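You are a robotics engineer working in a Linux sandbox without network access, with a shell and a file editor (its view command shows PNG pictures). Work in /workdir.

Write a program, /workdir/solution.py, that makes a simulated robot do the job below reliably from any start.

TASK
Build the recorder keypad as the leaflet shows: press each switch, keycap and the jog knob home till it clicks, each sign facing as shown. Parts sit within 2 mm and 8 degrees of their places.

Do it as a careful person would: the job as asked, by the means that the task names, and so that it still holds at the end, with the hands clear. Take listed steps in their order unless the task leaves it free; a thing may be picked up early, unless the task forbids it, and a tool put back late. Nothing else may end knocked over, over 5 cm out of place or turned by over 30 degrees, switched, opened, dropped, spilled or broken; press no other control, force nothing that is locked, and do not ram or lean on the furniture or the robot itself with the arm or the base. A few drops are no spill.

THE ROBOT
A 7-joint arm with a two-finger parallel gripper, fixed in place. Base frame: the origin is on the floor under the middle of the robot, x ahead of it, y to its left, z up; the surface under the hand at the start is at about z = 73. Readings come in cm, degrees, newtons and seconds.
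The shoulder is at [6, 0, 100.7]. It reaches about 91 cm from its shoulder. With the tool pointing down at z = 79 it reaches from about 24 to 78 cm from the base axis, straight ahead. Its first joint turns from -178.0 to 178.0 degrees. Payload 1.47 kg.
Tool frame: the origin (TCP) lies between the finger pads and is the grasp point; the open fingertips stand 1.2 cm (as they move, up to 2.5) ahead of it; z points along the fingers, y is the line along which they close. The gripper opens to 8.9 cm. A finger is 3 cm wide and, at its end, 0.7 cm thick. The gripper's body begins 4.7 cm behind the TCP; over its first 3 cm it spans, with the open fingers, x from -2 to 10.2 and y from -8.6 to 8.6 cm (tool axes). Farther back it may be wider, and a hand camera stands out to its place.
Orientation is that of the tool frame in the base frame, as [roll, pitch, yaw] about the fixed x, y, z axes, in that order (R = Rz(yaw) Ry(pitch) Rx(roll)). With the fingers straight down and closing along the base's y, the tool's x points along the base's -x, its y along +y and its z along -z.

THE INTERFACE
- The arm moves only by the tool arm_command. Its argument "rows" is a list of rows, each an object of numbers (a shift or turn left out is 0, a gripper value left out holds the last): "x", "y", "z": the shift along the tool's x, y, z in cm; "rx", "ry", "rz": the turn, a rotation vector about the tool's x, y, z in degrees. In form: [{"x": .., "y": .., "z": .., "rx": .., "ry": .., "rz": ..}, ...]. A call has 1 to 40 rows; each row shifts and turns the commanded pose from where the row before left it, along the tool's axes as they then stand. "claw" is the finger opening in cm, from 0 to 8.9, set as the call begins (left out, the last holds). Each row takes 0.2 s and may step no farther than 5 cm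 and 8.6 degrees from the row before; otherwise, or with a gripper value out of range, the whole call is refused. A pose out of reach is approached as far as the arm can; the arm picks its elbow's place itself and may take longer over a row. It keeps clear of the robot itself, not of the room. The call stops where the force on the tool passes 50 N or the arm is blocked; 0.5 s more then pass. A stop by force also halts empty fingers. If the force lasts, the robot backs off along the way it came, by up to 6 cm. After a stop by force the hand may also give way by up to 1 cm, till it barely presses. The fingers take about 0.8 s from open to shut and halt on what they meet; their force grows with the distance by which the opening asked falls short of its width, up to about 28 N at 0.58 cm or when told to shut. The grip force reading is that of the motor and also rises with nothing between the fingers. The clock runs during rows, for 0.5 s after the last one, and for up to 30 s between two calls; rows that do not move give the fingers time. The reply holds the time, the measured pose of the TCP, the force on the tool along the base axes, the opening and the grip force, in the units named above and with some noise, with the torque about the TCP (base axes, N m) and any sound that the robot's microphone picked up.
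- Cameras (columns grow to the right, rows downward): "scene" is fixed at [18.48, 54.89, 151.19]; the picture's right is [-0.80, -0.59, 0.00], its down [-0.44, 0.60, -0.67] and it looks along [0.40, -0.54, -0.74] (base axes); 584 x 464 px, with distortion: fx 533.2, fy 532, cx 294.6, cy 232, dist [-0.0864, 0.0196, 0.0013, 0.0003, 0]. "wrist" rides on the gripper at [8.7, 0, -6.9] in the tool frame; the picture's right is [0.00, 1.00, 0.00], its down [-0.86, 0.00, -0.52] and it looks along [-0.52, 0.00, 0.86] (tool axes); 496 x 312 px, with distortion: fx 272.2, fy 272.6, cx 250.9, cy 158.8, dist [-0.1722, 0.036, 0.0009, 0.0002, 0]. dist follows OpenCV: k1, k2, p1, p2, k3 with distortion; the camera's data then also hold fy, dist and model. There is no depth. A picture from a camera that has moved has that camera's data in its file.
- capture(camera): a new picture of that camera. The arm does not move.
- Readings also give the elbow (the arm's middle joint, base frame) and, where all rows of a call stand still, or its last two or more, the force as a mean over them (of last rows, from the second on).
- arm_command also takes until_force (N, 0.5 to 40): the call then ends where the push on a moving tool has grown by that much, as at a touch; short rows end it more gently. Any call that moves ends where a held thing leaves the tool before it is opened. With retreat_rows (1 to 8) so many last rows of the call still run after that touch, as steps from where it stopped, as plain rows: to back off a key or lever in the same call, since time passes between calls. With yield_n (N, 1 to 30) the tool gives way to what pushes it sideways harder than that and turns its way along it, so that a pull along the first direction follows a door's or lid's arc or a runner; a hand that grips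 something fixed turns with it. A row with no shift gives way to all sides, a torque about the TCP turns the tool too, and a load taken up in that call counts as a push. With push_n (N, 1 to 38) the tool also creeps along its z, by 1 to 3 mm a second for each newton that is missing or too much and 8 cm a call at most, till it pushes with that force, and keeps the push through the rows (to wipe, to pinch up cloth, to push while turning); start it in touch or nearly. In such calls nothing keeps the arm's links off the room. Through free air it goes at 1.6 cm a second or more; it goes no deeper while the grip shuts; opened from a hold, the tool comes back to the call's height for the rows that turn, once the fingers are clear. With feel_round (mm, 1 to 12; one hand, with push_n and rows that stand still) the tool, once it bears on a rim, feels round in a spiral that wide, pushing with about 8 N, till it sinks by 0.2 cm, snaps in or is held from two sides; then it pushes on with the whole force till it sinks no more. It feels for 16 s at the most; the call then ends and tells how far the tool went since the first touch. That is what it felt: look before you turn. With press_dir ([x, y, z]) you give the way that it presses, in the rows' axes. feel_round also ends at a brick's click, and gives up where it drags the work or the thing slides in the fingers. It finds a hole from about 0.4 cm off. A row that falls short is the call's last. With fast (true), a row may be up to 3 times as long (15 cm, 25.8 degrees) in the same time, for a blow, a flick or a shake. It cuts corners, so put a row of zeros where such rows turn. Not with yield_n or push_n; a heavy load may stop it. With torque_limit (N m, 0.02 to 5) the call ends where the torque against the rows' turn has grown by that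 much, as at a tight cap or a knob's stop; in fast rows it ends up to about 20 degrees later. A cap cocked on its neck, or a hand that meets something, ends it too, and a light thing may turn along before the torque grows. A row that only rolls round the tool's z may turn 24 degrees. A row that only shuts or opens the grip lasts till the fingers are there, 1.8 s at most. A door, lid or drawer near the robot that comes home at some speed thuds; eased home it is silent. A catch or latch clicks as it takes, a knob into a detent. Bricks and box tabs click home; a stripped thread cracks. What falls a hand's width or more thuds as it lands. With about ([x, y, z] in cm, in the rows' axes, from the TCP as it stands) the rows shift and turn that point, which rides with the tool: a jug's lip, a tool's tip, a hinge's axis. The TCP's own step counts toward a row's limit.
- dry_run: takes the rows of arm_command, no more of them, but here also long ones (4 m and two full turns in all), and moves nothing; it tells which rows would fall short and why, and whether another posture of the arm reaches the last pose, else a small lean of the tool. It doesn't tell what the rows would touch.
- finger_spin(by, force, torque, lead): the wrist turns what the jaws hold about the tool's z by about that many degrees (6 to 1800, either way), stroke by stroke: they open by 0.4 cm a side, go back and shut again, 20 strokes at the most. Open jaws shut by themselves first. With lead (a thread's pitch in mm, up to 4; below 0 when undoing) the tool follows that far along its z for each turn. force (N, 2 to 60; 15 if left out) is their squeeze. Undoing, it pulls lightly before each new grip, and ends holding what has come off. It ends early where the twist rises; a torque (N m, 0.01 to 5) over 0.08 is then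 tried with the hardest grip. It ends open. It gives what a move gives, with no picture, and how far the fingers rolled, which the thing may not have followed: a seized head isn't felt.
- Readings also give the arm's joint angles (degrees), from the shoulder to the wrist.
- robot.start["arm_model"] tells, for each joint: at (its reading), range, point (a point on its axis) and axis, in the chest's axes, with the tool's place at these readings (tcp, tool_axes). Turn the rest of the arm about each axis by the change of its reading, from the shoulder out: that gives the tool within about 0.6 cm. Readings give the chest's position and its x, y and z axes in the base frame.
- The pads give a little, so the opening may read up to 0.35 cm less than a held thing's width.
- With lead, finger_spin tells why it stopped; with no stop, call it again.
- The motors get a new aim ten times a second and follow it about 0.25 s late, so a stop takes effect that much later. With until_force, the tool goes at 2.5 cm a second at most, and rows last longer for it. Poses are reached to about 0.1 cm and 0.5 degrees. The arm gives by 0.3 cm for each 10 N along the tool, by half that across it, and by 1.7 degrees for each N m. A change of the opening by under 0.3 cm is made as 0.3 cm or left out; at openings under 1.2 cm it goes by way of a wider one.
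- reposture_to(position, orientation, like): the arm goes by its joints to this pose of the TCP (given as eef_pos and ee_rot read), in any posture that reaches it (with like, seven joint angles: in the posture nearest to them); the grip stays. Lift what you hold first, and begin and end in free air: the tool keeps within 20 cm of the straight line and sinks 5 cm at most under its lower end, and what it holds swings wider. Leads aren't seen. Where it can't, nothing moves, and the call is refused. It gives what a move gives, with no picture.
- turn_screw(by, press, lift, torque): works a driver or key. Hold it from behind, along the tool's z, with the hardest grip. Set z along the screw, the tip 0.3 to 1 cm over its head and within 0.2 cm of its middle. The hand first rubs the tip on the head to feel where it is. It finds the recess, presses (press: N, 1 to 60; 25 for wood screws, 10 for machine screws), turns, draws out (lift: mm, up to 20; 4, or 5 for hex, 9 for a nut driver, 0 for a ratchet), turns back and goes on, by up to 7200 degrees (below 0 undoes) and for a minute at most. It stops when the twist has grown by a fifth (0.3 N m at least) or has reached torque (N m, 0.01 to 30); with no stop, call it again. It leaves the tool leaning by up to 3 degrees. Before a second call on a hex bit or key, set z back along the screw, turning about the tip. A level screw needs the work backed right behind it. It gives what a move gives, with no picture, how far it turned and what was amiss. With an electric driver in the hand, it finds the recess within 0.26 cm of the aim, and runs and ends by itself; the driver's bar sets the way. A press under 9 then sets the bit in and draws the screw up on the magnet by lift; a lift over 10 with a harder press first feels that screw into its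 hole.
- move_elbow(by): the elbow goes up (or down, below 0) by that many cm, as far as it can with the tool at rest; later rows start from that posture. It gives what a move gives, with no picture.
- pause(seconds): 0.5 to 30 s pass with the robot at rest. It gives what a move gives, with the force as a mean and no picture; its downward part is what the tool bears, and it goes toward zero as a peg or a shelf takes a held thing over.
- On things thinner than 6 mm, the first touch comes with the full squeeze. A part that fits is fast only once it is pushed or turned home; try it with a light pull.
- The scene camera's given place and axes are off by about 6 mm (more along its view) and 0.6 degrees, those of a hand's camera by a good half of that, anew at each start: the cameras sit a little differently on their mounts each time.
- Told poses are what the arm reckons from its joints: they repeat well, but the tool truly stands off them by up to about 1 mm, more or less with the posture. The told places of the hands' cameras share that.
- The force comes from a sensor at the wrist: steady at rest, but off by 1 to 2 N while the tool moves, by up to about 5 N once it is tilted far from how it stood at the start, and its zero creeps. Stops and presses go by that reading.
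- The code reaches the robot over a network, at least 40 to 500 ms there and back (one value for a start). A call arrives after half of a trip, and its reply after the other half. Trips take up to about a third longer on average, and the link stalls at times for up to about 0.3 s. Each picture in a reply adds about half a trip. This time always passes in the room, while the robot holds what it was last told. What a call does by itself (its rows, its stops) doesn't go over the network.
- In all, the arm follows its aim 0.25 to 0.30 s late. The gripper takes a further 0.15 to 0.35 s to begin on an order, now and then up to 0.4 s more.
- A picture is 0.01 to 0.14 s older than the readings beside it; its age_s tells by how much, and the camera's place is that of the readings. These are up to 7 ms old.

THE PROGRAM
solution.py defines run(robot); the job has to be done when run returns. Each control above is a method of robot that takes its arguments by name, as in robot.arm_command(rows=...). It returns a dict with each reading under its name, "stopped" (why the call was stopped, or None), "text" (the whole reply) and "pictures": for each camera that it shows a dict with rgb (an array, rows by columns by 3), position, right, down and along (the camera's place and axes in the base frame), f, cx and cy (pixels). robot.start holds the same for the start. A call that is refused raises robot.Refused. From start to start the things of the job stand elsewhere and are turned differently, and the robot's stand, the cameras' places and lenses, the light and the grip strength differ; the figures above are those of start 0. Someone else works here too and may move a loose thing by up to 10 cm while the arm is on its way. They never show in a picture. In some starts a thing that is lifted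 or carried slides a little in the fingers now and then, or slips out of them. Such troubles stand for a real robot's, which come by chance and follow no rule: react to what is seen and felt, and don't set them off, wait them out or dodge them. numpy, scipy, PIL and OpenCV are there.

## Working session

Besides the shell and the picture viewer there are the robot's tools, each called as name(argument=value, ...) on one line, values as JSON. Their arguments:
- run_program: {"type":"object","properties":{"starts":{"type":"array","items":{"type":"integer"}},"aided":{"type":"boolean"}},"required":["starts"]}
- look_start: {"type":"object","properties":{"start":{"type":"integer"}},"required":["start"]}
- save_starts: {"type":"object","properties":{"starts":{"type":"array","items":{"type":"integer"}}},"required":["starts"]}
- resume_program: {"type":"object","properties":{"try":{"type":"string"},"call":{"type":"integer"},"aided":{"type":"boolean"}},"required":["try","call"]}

Start 0 reads:
t: 0.0
eef_pos: [45.94, -24.68, 103.64]
ee_rot: [-180.0, 0.0, 179.9]
ft_force: [0.0, 0.0, 0.0]
torque: [0.0, 0.0, 0.0]
gripper_width: 8.88
finger_force: 0.0
joint angles: [-31.4, -1.9, -0.3, 107.6, 0.0, 74.3, 148.3]
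elbow: [9.62, -2.29, 130.21]
chest position: [-0.01, -0.01, 100.71]
chest axes: [[1.0, -0.0004, 0.0], [0.0004, 1.0, 0.0], [0.0, 0.0, 1.0]]
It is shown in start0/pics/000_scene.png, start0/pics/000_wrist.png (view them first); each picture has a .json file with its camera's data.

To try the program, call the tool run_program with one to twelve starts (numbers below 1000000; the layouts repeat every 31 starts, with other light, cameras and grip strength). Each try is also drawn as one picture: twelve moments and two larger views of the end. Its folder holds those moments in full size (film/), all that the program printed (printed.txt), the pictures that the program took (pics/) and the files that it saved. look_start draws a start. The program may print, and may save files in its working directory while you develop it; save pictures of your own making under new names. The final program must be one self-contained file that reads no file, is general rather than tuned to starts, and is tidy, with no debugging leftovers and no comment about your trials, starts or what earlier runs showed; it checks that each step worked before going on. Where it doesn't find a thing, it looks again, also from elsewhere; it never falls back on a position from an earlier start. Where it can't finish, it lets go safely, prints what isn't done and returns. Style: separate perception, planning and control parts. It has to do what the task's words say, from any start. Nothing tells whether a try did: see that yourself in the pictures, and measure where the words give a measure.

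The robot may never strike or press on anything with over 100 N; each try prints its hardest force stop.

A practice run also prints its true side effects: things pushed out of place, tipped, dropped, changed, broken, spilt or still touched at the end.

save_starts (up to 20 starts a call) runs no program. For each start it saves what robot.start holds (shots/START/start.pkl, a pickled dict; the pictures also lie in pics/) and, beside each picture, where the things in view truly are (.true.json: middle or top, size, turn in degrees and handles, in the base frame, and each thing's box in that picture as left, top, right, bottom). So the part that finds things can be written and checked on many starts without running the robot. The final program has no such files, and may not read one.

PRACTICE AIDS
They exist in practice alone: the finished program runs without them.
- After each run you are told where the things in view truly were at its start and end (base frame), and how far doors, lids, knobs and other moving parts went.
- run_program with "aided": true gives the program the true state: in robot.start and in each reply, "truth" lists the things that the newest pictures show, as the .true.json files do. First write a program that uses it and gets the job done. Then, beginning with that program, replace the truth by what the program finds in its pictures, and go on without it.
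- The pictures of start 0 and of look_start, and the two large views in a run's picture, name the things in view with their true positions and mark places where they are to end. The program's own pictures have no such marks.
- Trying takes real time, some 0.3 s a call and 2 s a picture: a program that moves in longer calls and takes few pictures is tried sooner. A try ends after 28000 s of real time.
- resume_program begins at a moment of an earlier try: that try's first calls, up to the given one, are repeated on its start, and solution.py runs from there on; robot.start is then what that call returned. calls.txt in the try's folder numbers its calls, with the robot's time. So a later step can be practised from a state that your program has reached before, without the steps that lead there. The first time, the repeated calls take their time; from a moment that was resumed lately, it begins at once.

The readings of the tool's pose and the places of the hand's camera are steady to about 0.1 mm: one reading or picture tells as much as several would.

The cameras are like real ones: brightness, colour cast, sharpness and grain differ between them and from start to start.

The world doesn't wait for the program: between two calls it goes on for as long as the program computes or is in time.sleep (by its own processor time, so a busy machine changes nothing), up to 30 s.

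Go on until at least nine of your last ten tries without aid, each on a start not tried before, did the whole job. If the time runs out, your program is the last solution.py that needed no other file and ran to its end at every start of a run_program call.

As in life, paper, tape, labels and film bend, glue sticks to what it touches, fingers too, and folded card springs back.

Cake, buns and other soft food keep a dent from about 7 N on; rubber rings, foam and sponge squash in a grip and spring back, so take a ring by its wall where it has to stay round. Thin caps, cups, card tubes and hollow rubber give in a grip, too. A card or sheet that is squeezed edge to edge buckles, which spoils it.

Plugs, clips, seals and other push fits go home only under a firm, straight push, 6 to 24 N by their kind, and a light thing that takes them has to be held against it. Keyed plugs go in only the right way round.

```bash
cd /workdir; ls -laR . | head -50; cat start0/pics/*.json
```

```text
.:
total 16
drwxr-xr-x  4 agent agent 4096 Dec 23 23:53 .
drwxr-xr-x 22 root  root  4096 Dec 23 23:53 ..
drwxr-xr-x  2 agent agent 4096 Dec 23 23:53 pics
drwxr-xr-x  3 agent agent 4096 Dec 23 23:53 start0

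./pics:
total 8
drwxr-xr-x 2 agent agent 4096 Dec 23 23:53 .
drwxr-xr-x 4 agent agent 4096 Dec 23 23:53 ..

./start0:
total 12
drwxr-xr-x 3 agent agent 4096 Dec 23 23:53 .
drwxr-xr-x 4 agent agent 4096 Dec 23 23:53 ..
drwxr-xr-x 2 agent agent 4096 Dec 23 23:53 pics

./start0/pics:
total 612
drwxr-xr-x 2 agent agent   4096 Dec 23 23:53 .
drwxr-xr-x 3 agent agent   4096 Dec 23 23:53 ..
-rw-r--r-- 1 agent agent    274 Jan  1  1970 000_scene.json
-rw-r--r-- 1 agent agent 385778 Jan  1  1970 000_scene.png
-rw-r--r-- 1 agent agent    273 Jan  1  1970 000_wrist.json
-rw-r--r-- 1 agent agent 220229 Jan  1  1970 000_wrist.png
{"position": [18.48, 54.89, 151.19], "right": [-0.8041, -0.5945, 0.0], "down": [-0.4411, 0.5966, -0.6704], "along": [0.3986, -0.5391, -0.742], "f": 533.2, "cx": 294.6, "cy": 232.0, "fy": 532.0, "dist": [-0.0864, 0.0196, 0.0013, 0.0003, 0], "model": "radial", "age_s": 0.025}{"position": [37.24, -24.72, 110.57], "right": [0.0007, 1.0, -0.0002], "down": [0.8571, -0.0005, 0.5151], "along": [0.5151, -0.0006, -0.8571], "f": 272.2, "cx": 250.9, "cy": 158.8, "fy": 272.6, "dist": [-0.1722, 0.036, 0.0009, 0.0002, 0], "model": "radial", "age_s": 0.027}
```

View /workdir/start0/pics/000_scene.png

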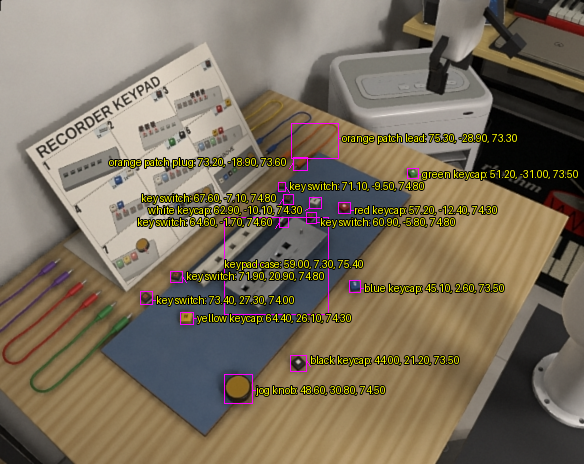

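View /workdir/start0/pics/000_wrist.png

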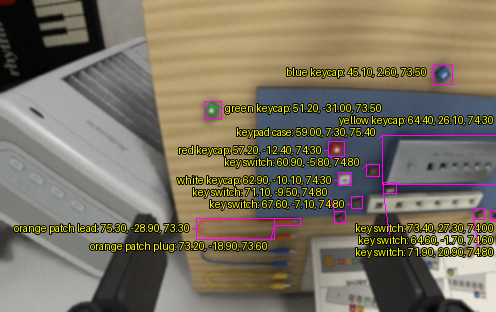

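save_starts(starts=[0,1,2,3,4,5,6,7,8,9,10,11])

```text
shots/0: start.pkl, pics/000_scene.true.json, pics/000_wrist.true.json
shots/1: start.pkl, pics/000_scene.true.json, pics/000_wrist.true.json
shots/2: start.pkl, pics/000_scene.true.json, pics/000_wrist.true.json
shots/3: start.pkl, pics/000_scene.true.json, pics/000_wrist.true.json
shots/4: start.pkl, pics/000_scene.true.json, pics/000_wrist.true.json
shots/5: start.pkl, pics/000_scene.true.json, pics/000_wrist.true.json
shots/6: start.pkl, pics/000_scene.true.json, pics/000_wrist.true.json
shots/7: start.pkl, pics/000_scene.true.json, pics/000_wrist.true.json
shots/8: start.pkl, pics/000_scene.true.json, pics/000_wrist.true.json
shots/9: start.pkl, pics/000_scene.true.json, pics/000_wrist.true.json
shots/10: start.pkl, pics/000_scene.true.json, pics/000_wrist.true.json
shots/11: start.pkl, pics/000_scene.true.json, pics/000_wrist.true.json
```

```bash
cd /workdir; ls -R shots/0; cat shots/0/pics/000_scene.true.json; echo; python3 -c "
import pickle
s=pickle.load(open('shots/0/start.pkl','rb'))
for k,v in s.items():
    if k=='pictures':
        for c,p in v.items():
            print(c,{a:(b if a!='rgb' else b.shape) for a,b in p.items()})
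    else: print(k,v)
"; nproc; free -g; python3 -V; pip list 2>/dev/null
```

```text
shots/0:
pics
start.pkl

shots/0/pics:
000_scene.json
000_scene.png
000_scene.true.json
000_wrist.json
000_wrist.png
000_wrist.true.json
{"time_s": 0.0, "things": [{"name": "keypad case", "centre": [59.0, 7.3, 75.4], "size": [21.0, 8.0, 3.3], "yaw": -90.0, "tilt": 0, "foot_top_z": [73.8, 77.1], "box": [224, 217, 328, 314]}, {"name": "key switch", "centre": [73.4, 27.3, 74.0], "size": [1.6, 1.6, 2.0], "yaw": -91.0, "tilt": 0, "foot_top_z": [73.0, 75.0], "box": [140, 291, 152, 304]}, {"name": "key switch", "centre": [64.6, -1.7, 74.6], "size": [1.6, 1.6, 2.0], "yaw": -170.0, "tilt": 90, "foot_top_z": [73.8, 75.4], "box": [279, 217, 288, 227]}, {"name": "key switch", "centre": [67.6, -7.1, 74.8], "size": [1.6, 1.6, 2.0], "yaw": -164.0, "tilt": 0, "foot_top_z": [73.8, 75.8], "box": [283, 194, 293, 204]}, {"name": "key switch", "centre": [71.9, 20.9, 74.8], "size": [1.6, 1.6, 2.0], "yaw": 24.0, "tilt": 0, "foot_top_z": [73.8, 75.8], "box": [170, 271, 182, 282]}, {"name": "key switch", "centre": [71.1, -9.5, 74.8], "size": [1.6, 1.6, 2.0], "yaw": 121.0, "tilt": 0, "foot_top_z": [73.8, 75.8], "box": [278, 182, 285, 191]}, {"name": "key switch", "centre": [60.9, -5.8, 74.8], "size": [1.6, 1.6, 2.0], "yaw": -1.0, "tilt": 0, "foot_top_z": [73.8, 75.8], "box": [306, 212, 316, 223]}, {"name": "white keycap", "centre": [62.9, -10.1, 74.3], "size": [1.8, 1.8, 1.1], "yaw": -83.0, "tilt": 0, "foot_top_z": [73.8, 74.9], "box": [309, 197, 321, 208]}, {"name": "blue keycap", "centre": [45.1, 2.6, 73.5], "size": [1.8, 1.8, 1.1], "yaw": 137.0, "tilt": 0, "foot_top_z": [73.0, 74.1], "box": [349, 280, 360, 292]}, {"name": "black keycap", "centre": [44.0, 21.2, 73.5], "size": [1.8, 1.8, 1.1], "yaw": 167.0, "tilt":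 0, "foot_top_z": [73.0, 74.1], "box": [290, 355, 306, 371]}, {"name": "green keycap", "centre": [51.2, -31.0, 73.5], "size": [1.8, 1.8, 1.1], "yaw": 56.0, "tilt": 0, "foot_top_z": [73.0, 74.1], "box": [407, 168, 418, 178]}, {"name": "yellow keycap", "centre": [64.4, 26.1, 74.3], "size": [1.8, 1.8, 1.1], "yaw": -145.0, "tilt": 0, "foot_top_z": [73.8, 74.9], "box": [180, 312, 193, 324]}, {"name": "red keycap", "centre": [57.2, -12.4, 74.3], "size": [1.8, 1.8, 1.1], "yaw": -17.0, "tilt": 0, "foot_top_z": [73.8, 74.9], "box": [338, 202, 350, 213]}, {"name": "jog knob", "centre": [48.6, 30.8, 74.5], "size": [4.2, 4.2, 1.5], "yaw": -19.0, "tilt": 0, "foot_top_z": [73.8, 75.3], "box": [224, 374, 252, 403]}, {"name": "orange patch plug", "centre": [73.2, -18.9, 73.6], "size": [1.2, 1.2, 5.0], "yaw": 180.0, "tilt": 90, "foot_top_z": [73.0, 74.2], "box": [293, 157, 307, 170]}, {"name": "orange patch lead", "centre": [75.3, -28.9, 73.3], "corners": [[74.0, -35.2, 73.2], [77.2, -35.2, 73.2], [77.4, -21.2, 73.6], [73.2, -21.2, 73.6]], "top_z": 73.6, "box": [291, 123, 338, 158]}]}
stopped None
text t: 0.0
eef_pos: [45.94, -24.68, 103.64]
ee_rot: [-180.0, 0.0, 179.9]
ft_force: [0.0, 0.0, 0.0]
torque: [0.0, 0.0, 0.0]
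gripper_width: 8.88
finger_force: 0.0
joint angles: [-31.4, -1.9, -0.3, 107.6, 0.0, 74.3, 148.3]
elbow: [9.62, -2.29, 130.21]
chest position: [-0.01, -0.01, 100.71]
chest axes: [[1.0, -0.0004, 0.0], [0.0004, 1.0, 0.0], [0.0, 0.0, 1.0]]
t 0.0
eef_pos [45.94, -24.68, 103.64]
ee_rot [-180.0, 0.0, 179.9]
ft_force [0.0, 0.0, 0.0]
torque [0.0, 0.0, 0.0]
gripper_width 8.88
finger_force 0.0
joint angles [-31.4, -1.9, -0.3, 107.6, 0.0, 74.3, 148.3]
elbow [9.62, -2.29, 130.21]
chest position [-0.01, -0.01, 100.71]
chest axes [[1.0, -0.0004, 0.0], [0.0004, 1.0, 0.0], [0.0, 0.0, 1.0]]
scene {'position': array([ 18.48,  54.89, 151.19]), 'right': array([-0.8041, -0.5945,  0.    ]), 'down': array([-0.4411,  0.5966, -0.6704]), 'along': array([ 0.3986, -0.5391, -0.742 ]), 'f': 533.2, 'cx': 294.6, 'cy': 232.0, 'fy': 532.0, 'dist': array([-0.0864,  0.0196,  0.0013,  0.0003,  0.    ]), 'model': 'radial', 'age_s': 0.025, 'rgb': (464, 584, 3)}
wrist {'position': array([ 37.24, -24.72, 110.57]), 'right': array([ 7.e-04,  1.e+00, -2.e-04]), 'down': array([ 8.571e-01, -5.000e-04,  5.151e-01]), 'along': array([ 5.151e-01, -6.000e-04, -8.571e-01]), 'f': 272.2, 'cx': 250.9, 'cy': 158.8, 'fy': 272.6, 'dist': array([-0.1722,  0.036 ,  0.0009,  0.0002,  0.    ]), 'model': 'radial', 'age_s': 0.027, 'rgb': (312, 496, 3)}
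arm_model {'at': [-31.4, -1.87, -0.3, 107.61, -0.01, 74.28, 148.34], 'range': [[-175.0, 175.0], [-116.0, 118.0], [-175.0, 175.0], [-3.0, 181.0], [-175.0, 175.0], [-95.0, 178.0], [-175.0, 175.0]], 'point': [[6.0, 0.0, 0.0], [6.0, 0.0, 0.0], [5.18, 0.5, 29.28], [9.65, -2.26, 29.46], [39.49, -20.68, 27.62], [39.49, -20.68, 27.62], [45.95, -24.67, 17.92]], 'axis': [[0.0, 0.0, 1.0], [0.5209, 0.8536, 0.0], [-0.0279, 0.017, 0.9995], [0.5253, 0.8509, 0.0002], [0.819, -0.5056, -0.2713], [0.5253, 0.8509, 0.0], [-0.0003, 0.0003, -1.0]], 'slides': [False, False, False, False, False, False, False], 'tcp': [45.94, -24.67, 2.94], 'tool_axes': [[-1.0, 0.0005, 0.0003], [0.0005, 1.0, 0.0003], [-0.0003, 0.0003, -1.0]]}
2
               total        used        free      shared  buff/cache   available
Mem:               3           0           3           0           0           3
Swap:              0           0           0
Python 3.13.15
```

```bash
cd /workdir; mkdir -p tmp; python3 -c "
import pickle, cv2, numpy as np, scipy
print(cv2.__version__, np.__version__, scipy.__version__)
for i in range(12):
    s=pickle.load(open(f'shots/{i}/start.pkl','rb'))
    im=s['pictures']['scene']['rgb']
    cv2.imwrite(f'tmp/s{i}.png',cv2.resize(im[...,::-1],None,fx=3,fy=3,interpolation=cv2.INTER_CUBIC))
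    print(i,s['eef_pos'],s['ee_rot'],s['pictures']['scene']['position'],s['chest position'],s['joint angles'])
ims=[pickle.load(open(f'shots/{i}/start.pkl','rb'))['pictures']['scene']['rgb'] for i in range(12)]
print([i.shape for i in ims])
"
```

```text
4.12.0 2.3.5 1.16.1
0 [45.94, -24.68, 103.64] [-180.0, 0.0, 179.9] [ 18.48  54.89 151.19] [-0.01, -0.01, 100.71] [-31.4, -1.9, -0.3, 107.6, 0.0, 74.3, 148.3]
1 [29.18, 34.4, 104.65] [-180.0, 0.0, 180.0] [ 25.52  64.21 145.77] [-0.01, -0.0, 100.68] [55.6, -12.5, 0.4, 117.0, 0.1, 75.4, -124.0]
2 [46.02, -4.91, 105.32] [179.9, -0.1, -179.9] [  8.76  46.8  138.23] [-0.01, 0.0, 100.71] [-92.8, -45.6, 60.1, 115.1, 38.3, 91.6, 138.8]
3 [45.1, 10.38, 100.71] [-180.0, 0.0, 179.9] [ 23.19  76.4  138.41] [0.01, 0.01, 100.7] [95.2, -40.6, -62.8, 122.4, -35.9, 81.1, -134.2]
4 [45.24, 28.38, 103.31] [-179.9, 0.0, 180.0] [ 36.14  -6.06 171.91] [0.0, 0.01, 100.71] [33.4, 1.0, 2.6, 104.8, -0.1, 74.2, -144.0]
5 [38.18, 8.72, 106.67] [180.0, 0.1, -180.0] [ 31.02  59.19 144.19] [-0.01, -0.01, 100.69] [70.5, -40.1, -38.8, 126.0, -23.9, 87.4, -140.0]
6 [45.41, 8.98, 99.87] [-180.0, 0.0, 179.9] [ 30.37  78.03 135.95] [0.0, 0.01, 100.71] [93.7, -41.6, -63.7, 123.5, -37.1, 80.4, -135.5]
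7 [44.73, -11.82, 106.64] [-179.9, -0.1, -179.9] [ 22.65   8.45 171.81] [-0.01, -0.0, 100.71] [-101.4, -42.7, 59.5, 113.0, 35.7, 91.7, 131.0]
8 [45.43, -28.12, 98.25] [179.9, 0.1, -180.0] [ 20.2   51.94 151.76] [-0.0, 0.01, 100.71] [-57.8, 2.4, 22.7, 111.8, -0.9, 66.0, 145.2]
9 [35.12, 14.0, 107.14] [180.0, 0.0, -180.0] [  4.6   64.68 134.6 ] [-0.0, -0.01, 100.71] [60.4, -34.5, -25.2, 127.5, -14.1, 84.6, -139.5]
10 [25.36, 28.96, 100.31] [179.9, 0.0, -180.0] [ 28.15  68.21 135.7 ] [-0.0, 0.02, 100.71] [56.7, -25.0, -0.3, 135.0, -0.1, 69.9, -123.7]
11 [41.18, 21.1, 105.26] [-180.0, 0.0, -179.9] [ 24.66 -31.16 149.52] [0.0, -0.01, 100.69] [60.0, -15.0, -25.5, 116.8, -6.6, 76.9, -143.3]
[(464, 584, 3), (464, 584, 3), (464, 584, 3), (464, 584, 3), (464, 584, 3), (464, 584, 3), (464, 584, 3), (464, 584, 3), (464, 584, 3), (464, 584, 3), (464, 584, 3), (464, 584, 3)]
```

View /workdir/tmp/s0.png

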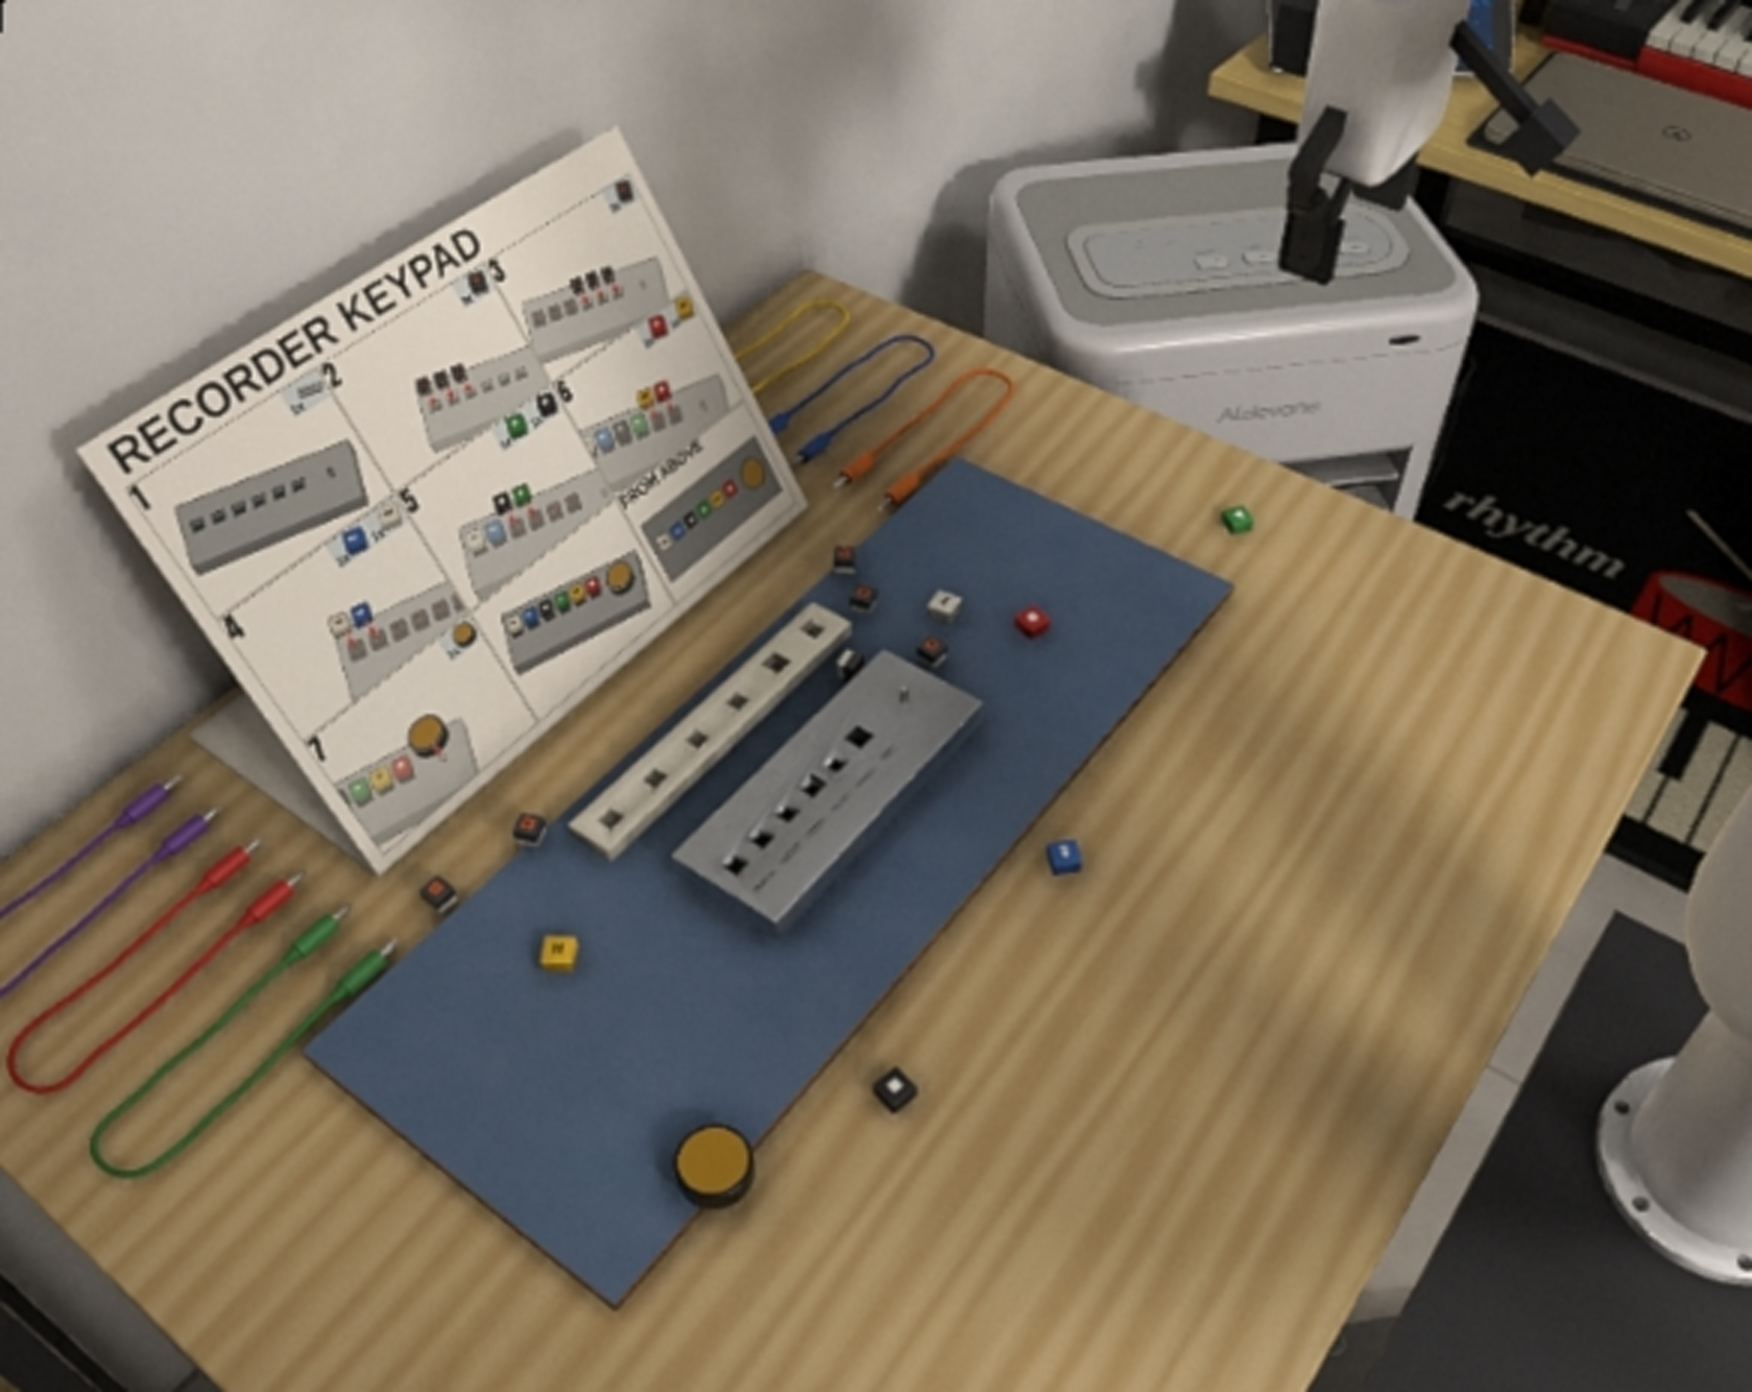

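save_starts(starts=[12,13,14,15,16,17,18,19,20,21,22,23,24,25,26,27,28,29,30])

```text
shots/12: start.pkl, pics/000_scene.true.json, pics/000_wrist.true.json
shots/13: start.pkl, pics/000_scene.true.json, pics/000_wrist.true.json
shots/14: start.pkl, pics/000_scene.true.json, pics/000_wrist.true.json
shots/15: start.pkl, pics/000_scene.true.json, pics/000_wrist.true.json
shots/16: start.pkl, pics/000_scene.true.json, pics/000_wrist.true.json
shots/17: start.pkl, pics/000_scene.true.json, pics/000_wrist.true.json
shots/18: start.pkl, pics/000_scene.true.json, pics/000_wrist.true.json
shots/19: start.pkl, pics/000_scene.true.json, pics/000_wrist.true.json
shots/20: start.pkl, pics/000_scene.true.json, pics/000_wrist.true.json
shots/21: start.pkl, pics/000_scene.true.json, pics/000_wrist.true.json
shots/22: start.pkl, pics/000_scene.true.json, pics/000_wrist.true.json
shots/23: start.pkl, pics/000_scene.true.json, pics/000_wrist.true.json
shots/24: start.pkl, pics/000_scene.true.json, pics/000_wrist.true.json
shots/25: start.pkl, pics/000_scene.true.json, pics/000_wrist.true.json
shots/26: start.pkl, pics/000_scene.true.json, pics/000_wrist.true.json
shots/27: start.pkl, pics/000_scene.true.json, pics/000_wrist.true.json
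shots/28: start.pkl, pics/000_scene.true.json, pics/000_wrist.true.json
shots/29: start.pkl, pics/000_scene.true.json, pics/000_wrist.true.json
shots/30: start.pkl, pics/000_scene.true.json, pics/000_wrist.true.json
```

```bash
cd /workdir; python3 -c "
import pickle, cv2, numpy as np
ims=[pickle.load(open(f'shots/{i}/start.pkl','rb'))['pictures']['scene']['rgb'][...,::-1] for i in range(1,10)]
cv2.imwrite('tmp/m1.png',np.vstack([np.hstack(ims[i*3:i*3+3]) for i in range(3)]))
"
```

```text
(no output)
```

View /workdir/tmp/m1.png

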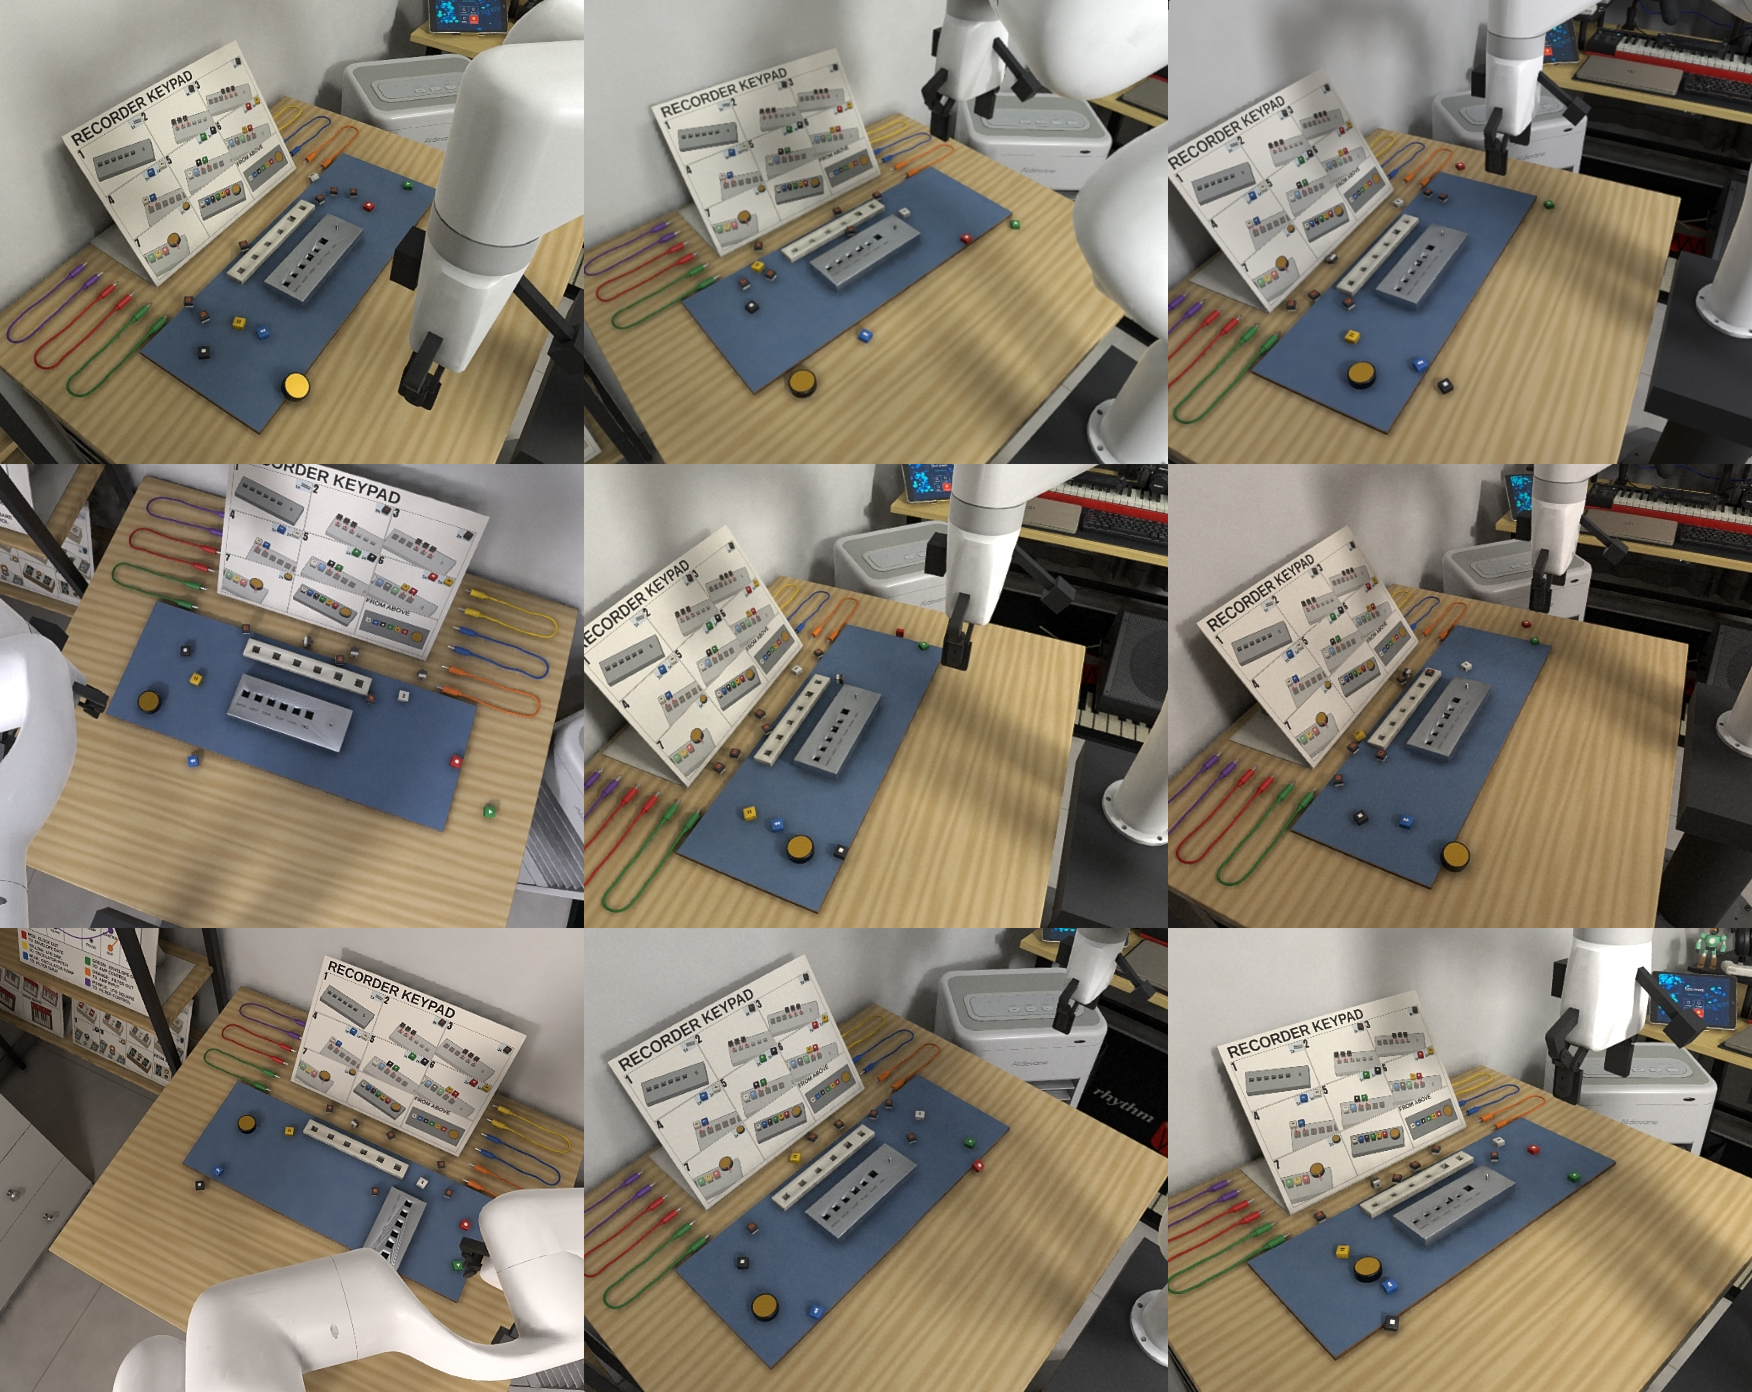

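```bash
cd /workdir; python3 -c "
import json
for i in range(31):
    T=json.load(open(f'shots/{i}/pics/000_scene.true.json'))['things']
    W=json.load(open(f'shots/{i}/pics/000_wrist.true.json'))['things']
    for w in W:
        if not any(w['centre']==t['centre'] for t in T): T.append(w)
    s=f'{i}: '
    for t in T:
        n=t['name']
        if 'patch' in n: continue
        n={'keypad case':'CASE','key switch':'s','jog knob':'knob'}.get(n,n.replace(' keycap',''))
        c=t['centre']
        s+=f\"{n}({c[0]},{c[1]},{t.get('foot_top_z',[0])[0]},y{t.get('yaw'):.0f}\"+(f\",T{t['tilt']}\" if t.get('tilt') else '')+') '
    print(s)
"
```

```text
0: CASE(59.0,7.3,73.8,y-90) s(73.4,27.3,73.0,y-91) s(64.6,-1.7,73.8,y-170,T90) s(67.6,-7.1,73.8,y-164) s(71.9,20.9,73.8,y24) s(71.1,-9.5,73.8,y121) s(60.9,-5.8,73.8,y-1) white(62.9,-10.1,73.8,y-83) blue(45.1,2.6,73.0,y137) black(44.0,21.2,73.0,y167) green(51.2,-31.0,73.0,y56) yellow(64.4,26.1,73.8,y-145) red(57.2,-12.4,73.8,y-17) knob(48.6,30.8,73.8,y-19) 
1: CASE(59.0,7.3,73.8,y-90) s(71.4,27.8,73.8,y37) s(66.0,-10.6,73.8,y-153) s(62.5,-12.4,73.8,y125) s(67.3,28.7,73.8,y-115) s(67.1,-6.9,73.8,y165) s(71.8,12.2,73.8,y57) white(72.5,-13.0,73.0,y63,T32) blue(57.5,25.6,73.8,y55) black(62.9,33.8,73.8,y-50) green(54.3,-21.5,73.8,y-155) yellow(61.8,26.3,73.8,y21) red(58.0,-10.9,73.8,y-96) knob(47.6,30.7,73.0,y-179,T21) 
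2: CASE(59.0,2.3,73.8,y-90) s(65.9,19.4,73.8,y21) s(73.0,-1.7,73.0,y170) s(70.7,-10.9,73.8,y174) s(65.6,0.7,73.8,y149) s(67.3,24.1,73.8,y92) s(74.6,16.6,73.0,y52) white(62.9,-11.6,73.8,y-99) blue(45.0,14.9,73.0,y16) black(62.0,25.8,73.8,y-82) green(45.4,-26.9,73.0,y-44) yellow(69.7,19.8,73.8,y-68) red(48.9,-15.0,73.8,y5) knob(44.5,27.8,73.0,y-177) blue work board(60.0,2.3,73.0,y-90) switch holder(68.5,2.3,73.8,y-90) 
3: CASE(59.0,12.3,73.8,y-90) s(72.9,27.1,73.0,y-11) s(69.4,-8.8,73.8,y169) s(76.0,17.6,72.7,y91,T150) s(65.9,26.7,73.8,y-17) s(65.7,-8.7,73.8,y169) s(74.9,30.8,73.0,y-150) white(74.4,-4.3,73.0,y164) blue(49.1,32.6,73.8,y55) black(44.3,33.9,73.0,y148) green(44.6,-17.7,73.0,y136) yellow(61.4,32.4,73.8,y-86) red(68.8,-24.2,73.0,y-33) knob(55.9,38.1,73.8,y136) blue work board(60.0,12.3,73.0,y-90) switch holder(68.5,12.3,73.8,y-90) 
4: CASE(59.0,2.3,73.8,y-90) s(71.7,-3.0,73.8,y-71) s(74.4,-5.1,73.0,y-167,T90) s(66.4,-10.6,73.8,y6) s(71.7,15.5,73.8,y-162) s(73.6,3.9,73.0,y16,T90) s(74.4,-18.3,73.0,y-80,T90) white(69.0,-16.1,73.8,y-174) blue(45.3,15.8,73.0,y118) black(64.0,24.7,73.8,y-72) green(54.1,-36.5,73.0,y-77) yellow(59.5,20.7,73.8,y83) red(60.5,-28.4,73.8,y-98) knob(52.6,27.1,73.8,y-8) blue work board(60.0,2.3,73.0,y-90) 
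5: CASE(59.0,2.3,73.8,y-90) s(74.9,18.1,73.0,y-5) s(65.0,-10.5,73.8,y-157,T90) s(74.1,14.3,73.0,y12) s(75.1,4.1,73.0,y77) s(71.5,7.5,73.8,y-124) s(73.1,-16.9,73.0,y-26) white(75.1,-10.5,73.0,y69) blue(59.8,24.4,73.8,y37) black(48.7,24.8,73.8,y1) green(52.7,-27.8,73.8,y140) yellow(64.9,24.2,73.8,y41) red(59.3,-30.9,73.0,y91,T90) knob(54.5,26.8,73.8,y180) blue work board(60.0,2.3,73.0,y-90) switch holder(68.5,2.3,73.8,y-90) 
6: CASE(59.0,17.3,73.8,y-90) s(66.2,31.1,73.8,y5) s(71.7,31.5,73.8,y-12) s(73.7,10.2,73.0,y-110) s(74.0,7.4,73.0,y94,T90) s(69.9,38.7,73.8,y-56) s(68.5,7.3,74.2,y-90) white(62.9,1.1,73.8,y-26) blue(55.9,41.3,73.8,y-174) black(62.8,43.4,73.8,y153) green(52.1,-14.0,73.8,y36) yellow(73.0,27.7,73.0,y-37,T23) red(56.4,-21.6,73.0,y139) knob(46.7,43.8,72.8,y-67,T15) blue work board(60.0,17.3,73.0,y-90) switch holder(68.5,17.3,73.8,y-90) 
7: CASE(53.0,2.7,73.5,y180,T1) s(61.2,9.4,73.8,y22) s(75.1,26.7,73.0,y18) s(75.3,11.7,73.0,y141) s(74.5,20.0,73.0,y68,T90) s(73.9,-0.9,73.0,y120) s(68.1,-4.6,73.8,y-84) white(67.9,1.2,73.8,y171) blue(50.0,41.1,73.8,y77) black(45.5,43.1,73.0,y32) green(54.7,-11.9,73.8,y-147) yellow(65.5,32.0,73.8,y112) red(63.4,-10.3,73.8,y-93) knob(62.6,41.2,73.8,y-161) Traceback (most recent call last):
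  File "<string>", line 14, in <module>
    s+=f"{n}({c[0]},{c[1]},{t.get('foot_top_z',[0])[0]},y{t.get('yaw'):.0f}"+(f",T{t['tilt']}" if t.get('tilt') else '')+') '
                                                         ^^^^^^^^^^^^^^^^^^
TypeError: unsupported format string passed to NoneType.__format__
```

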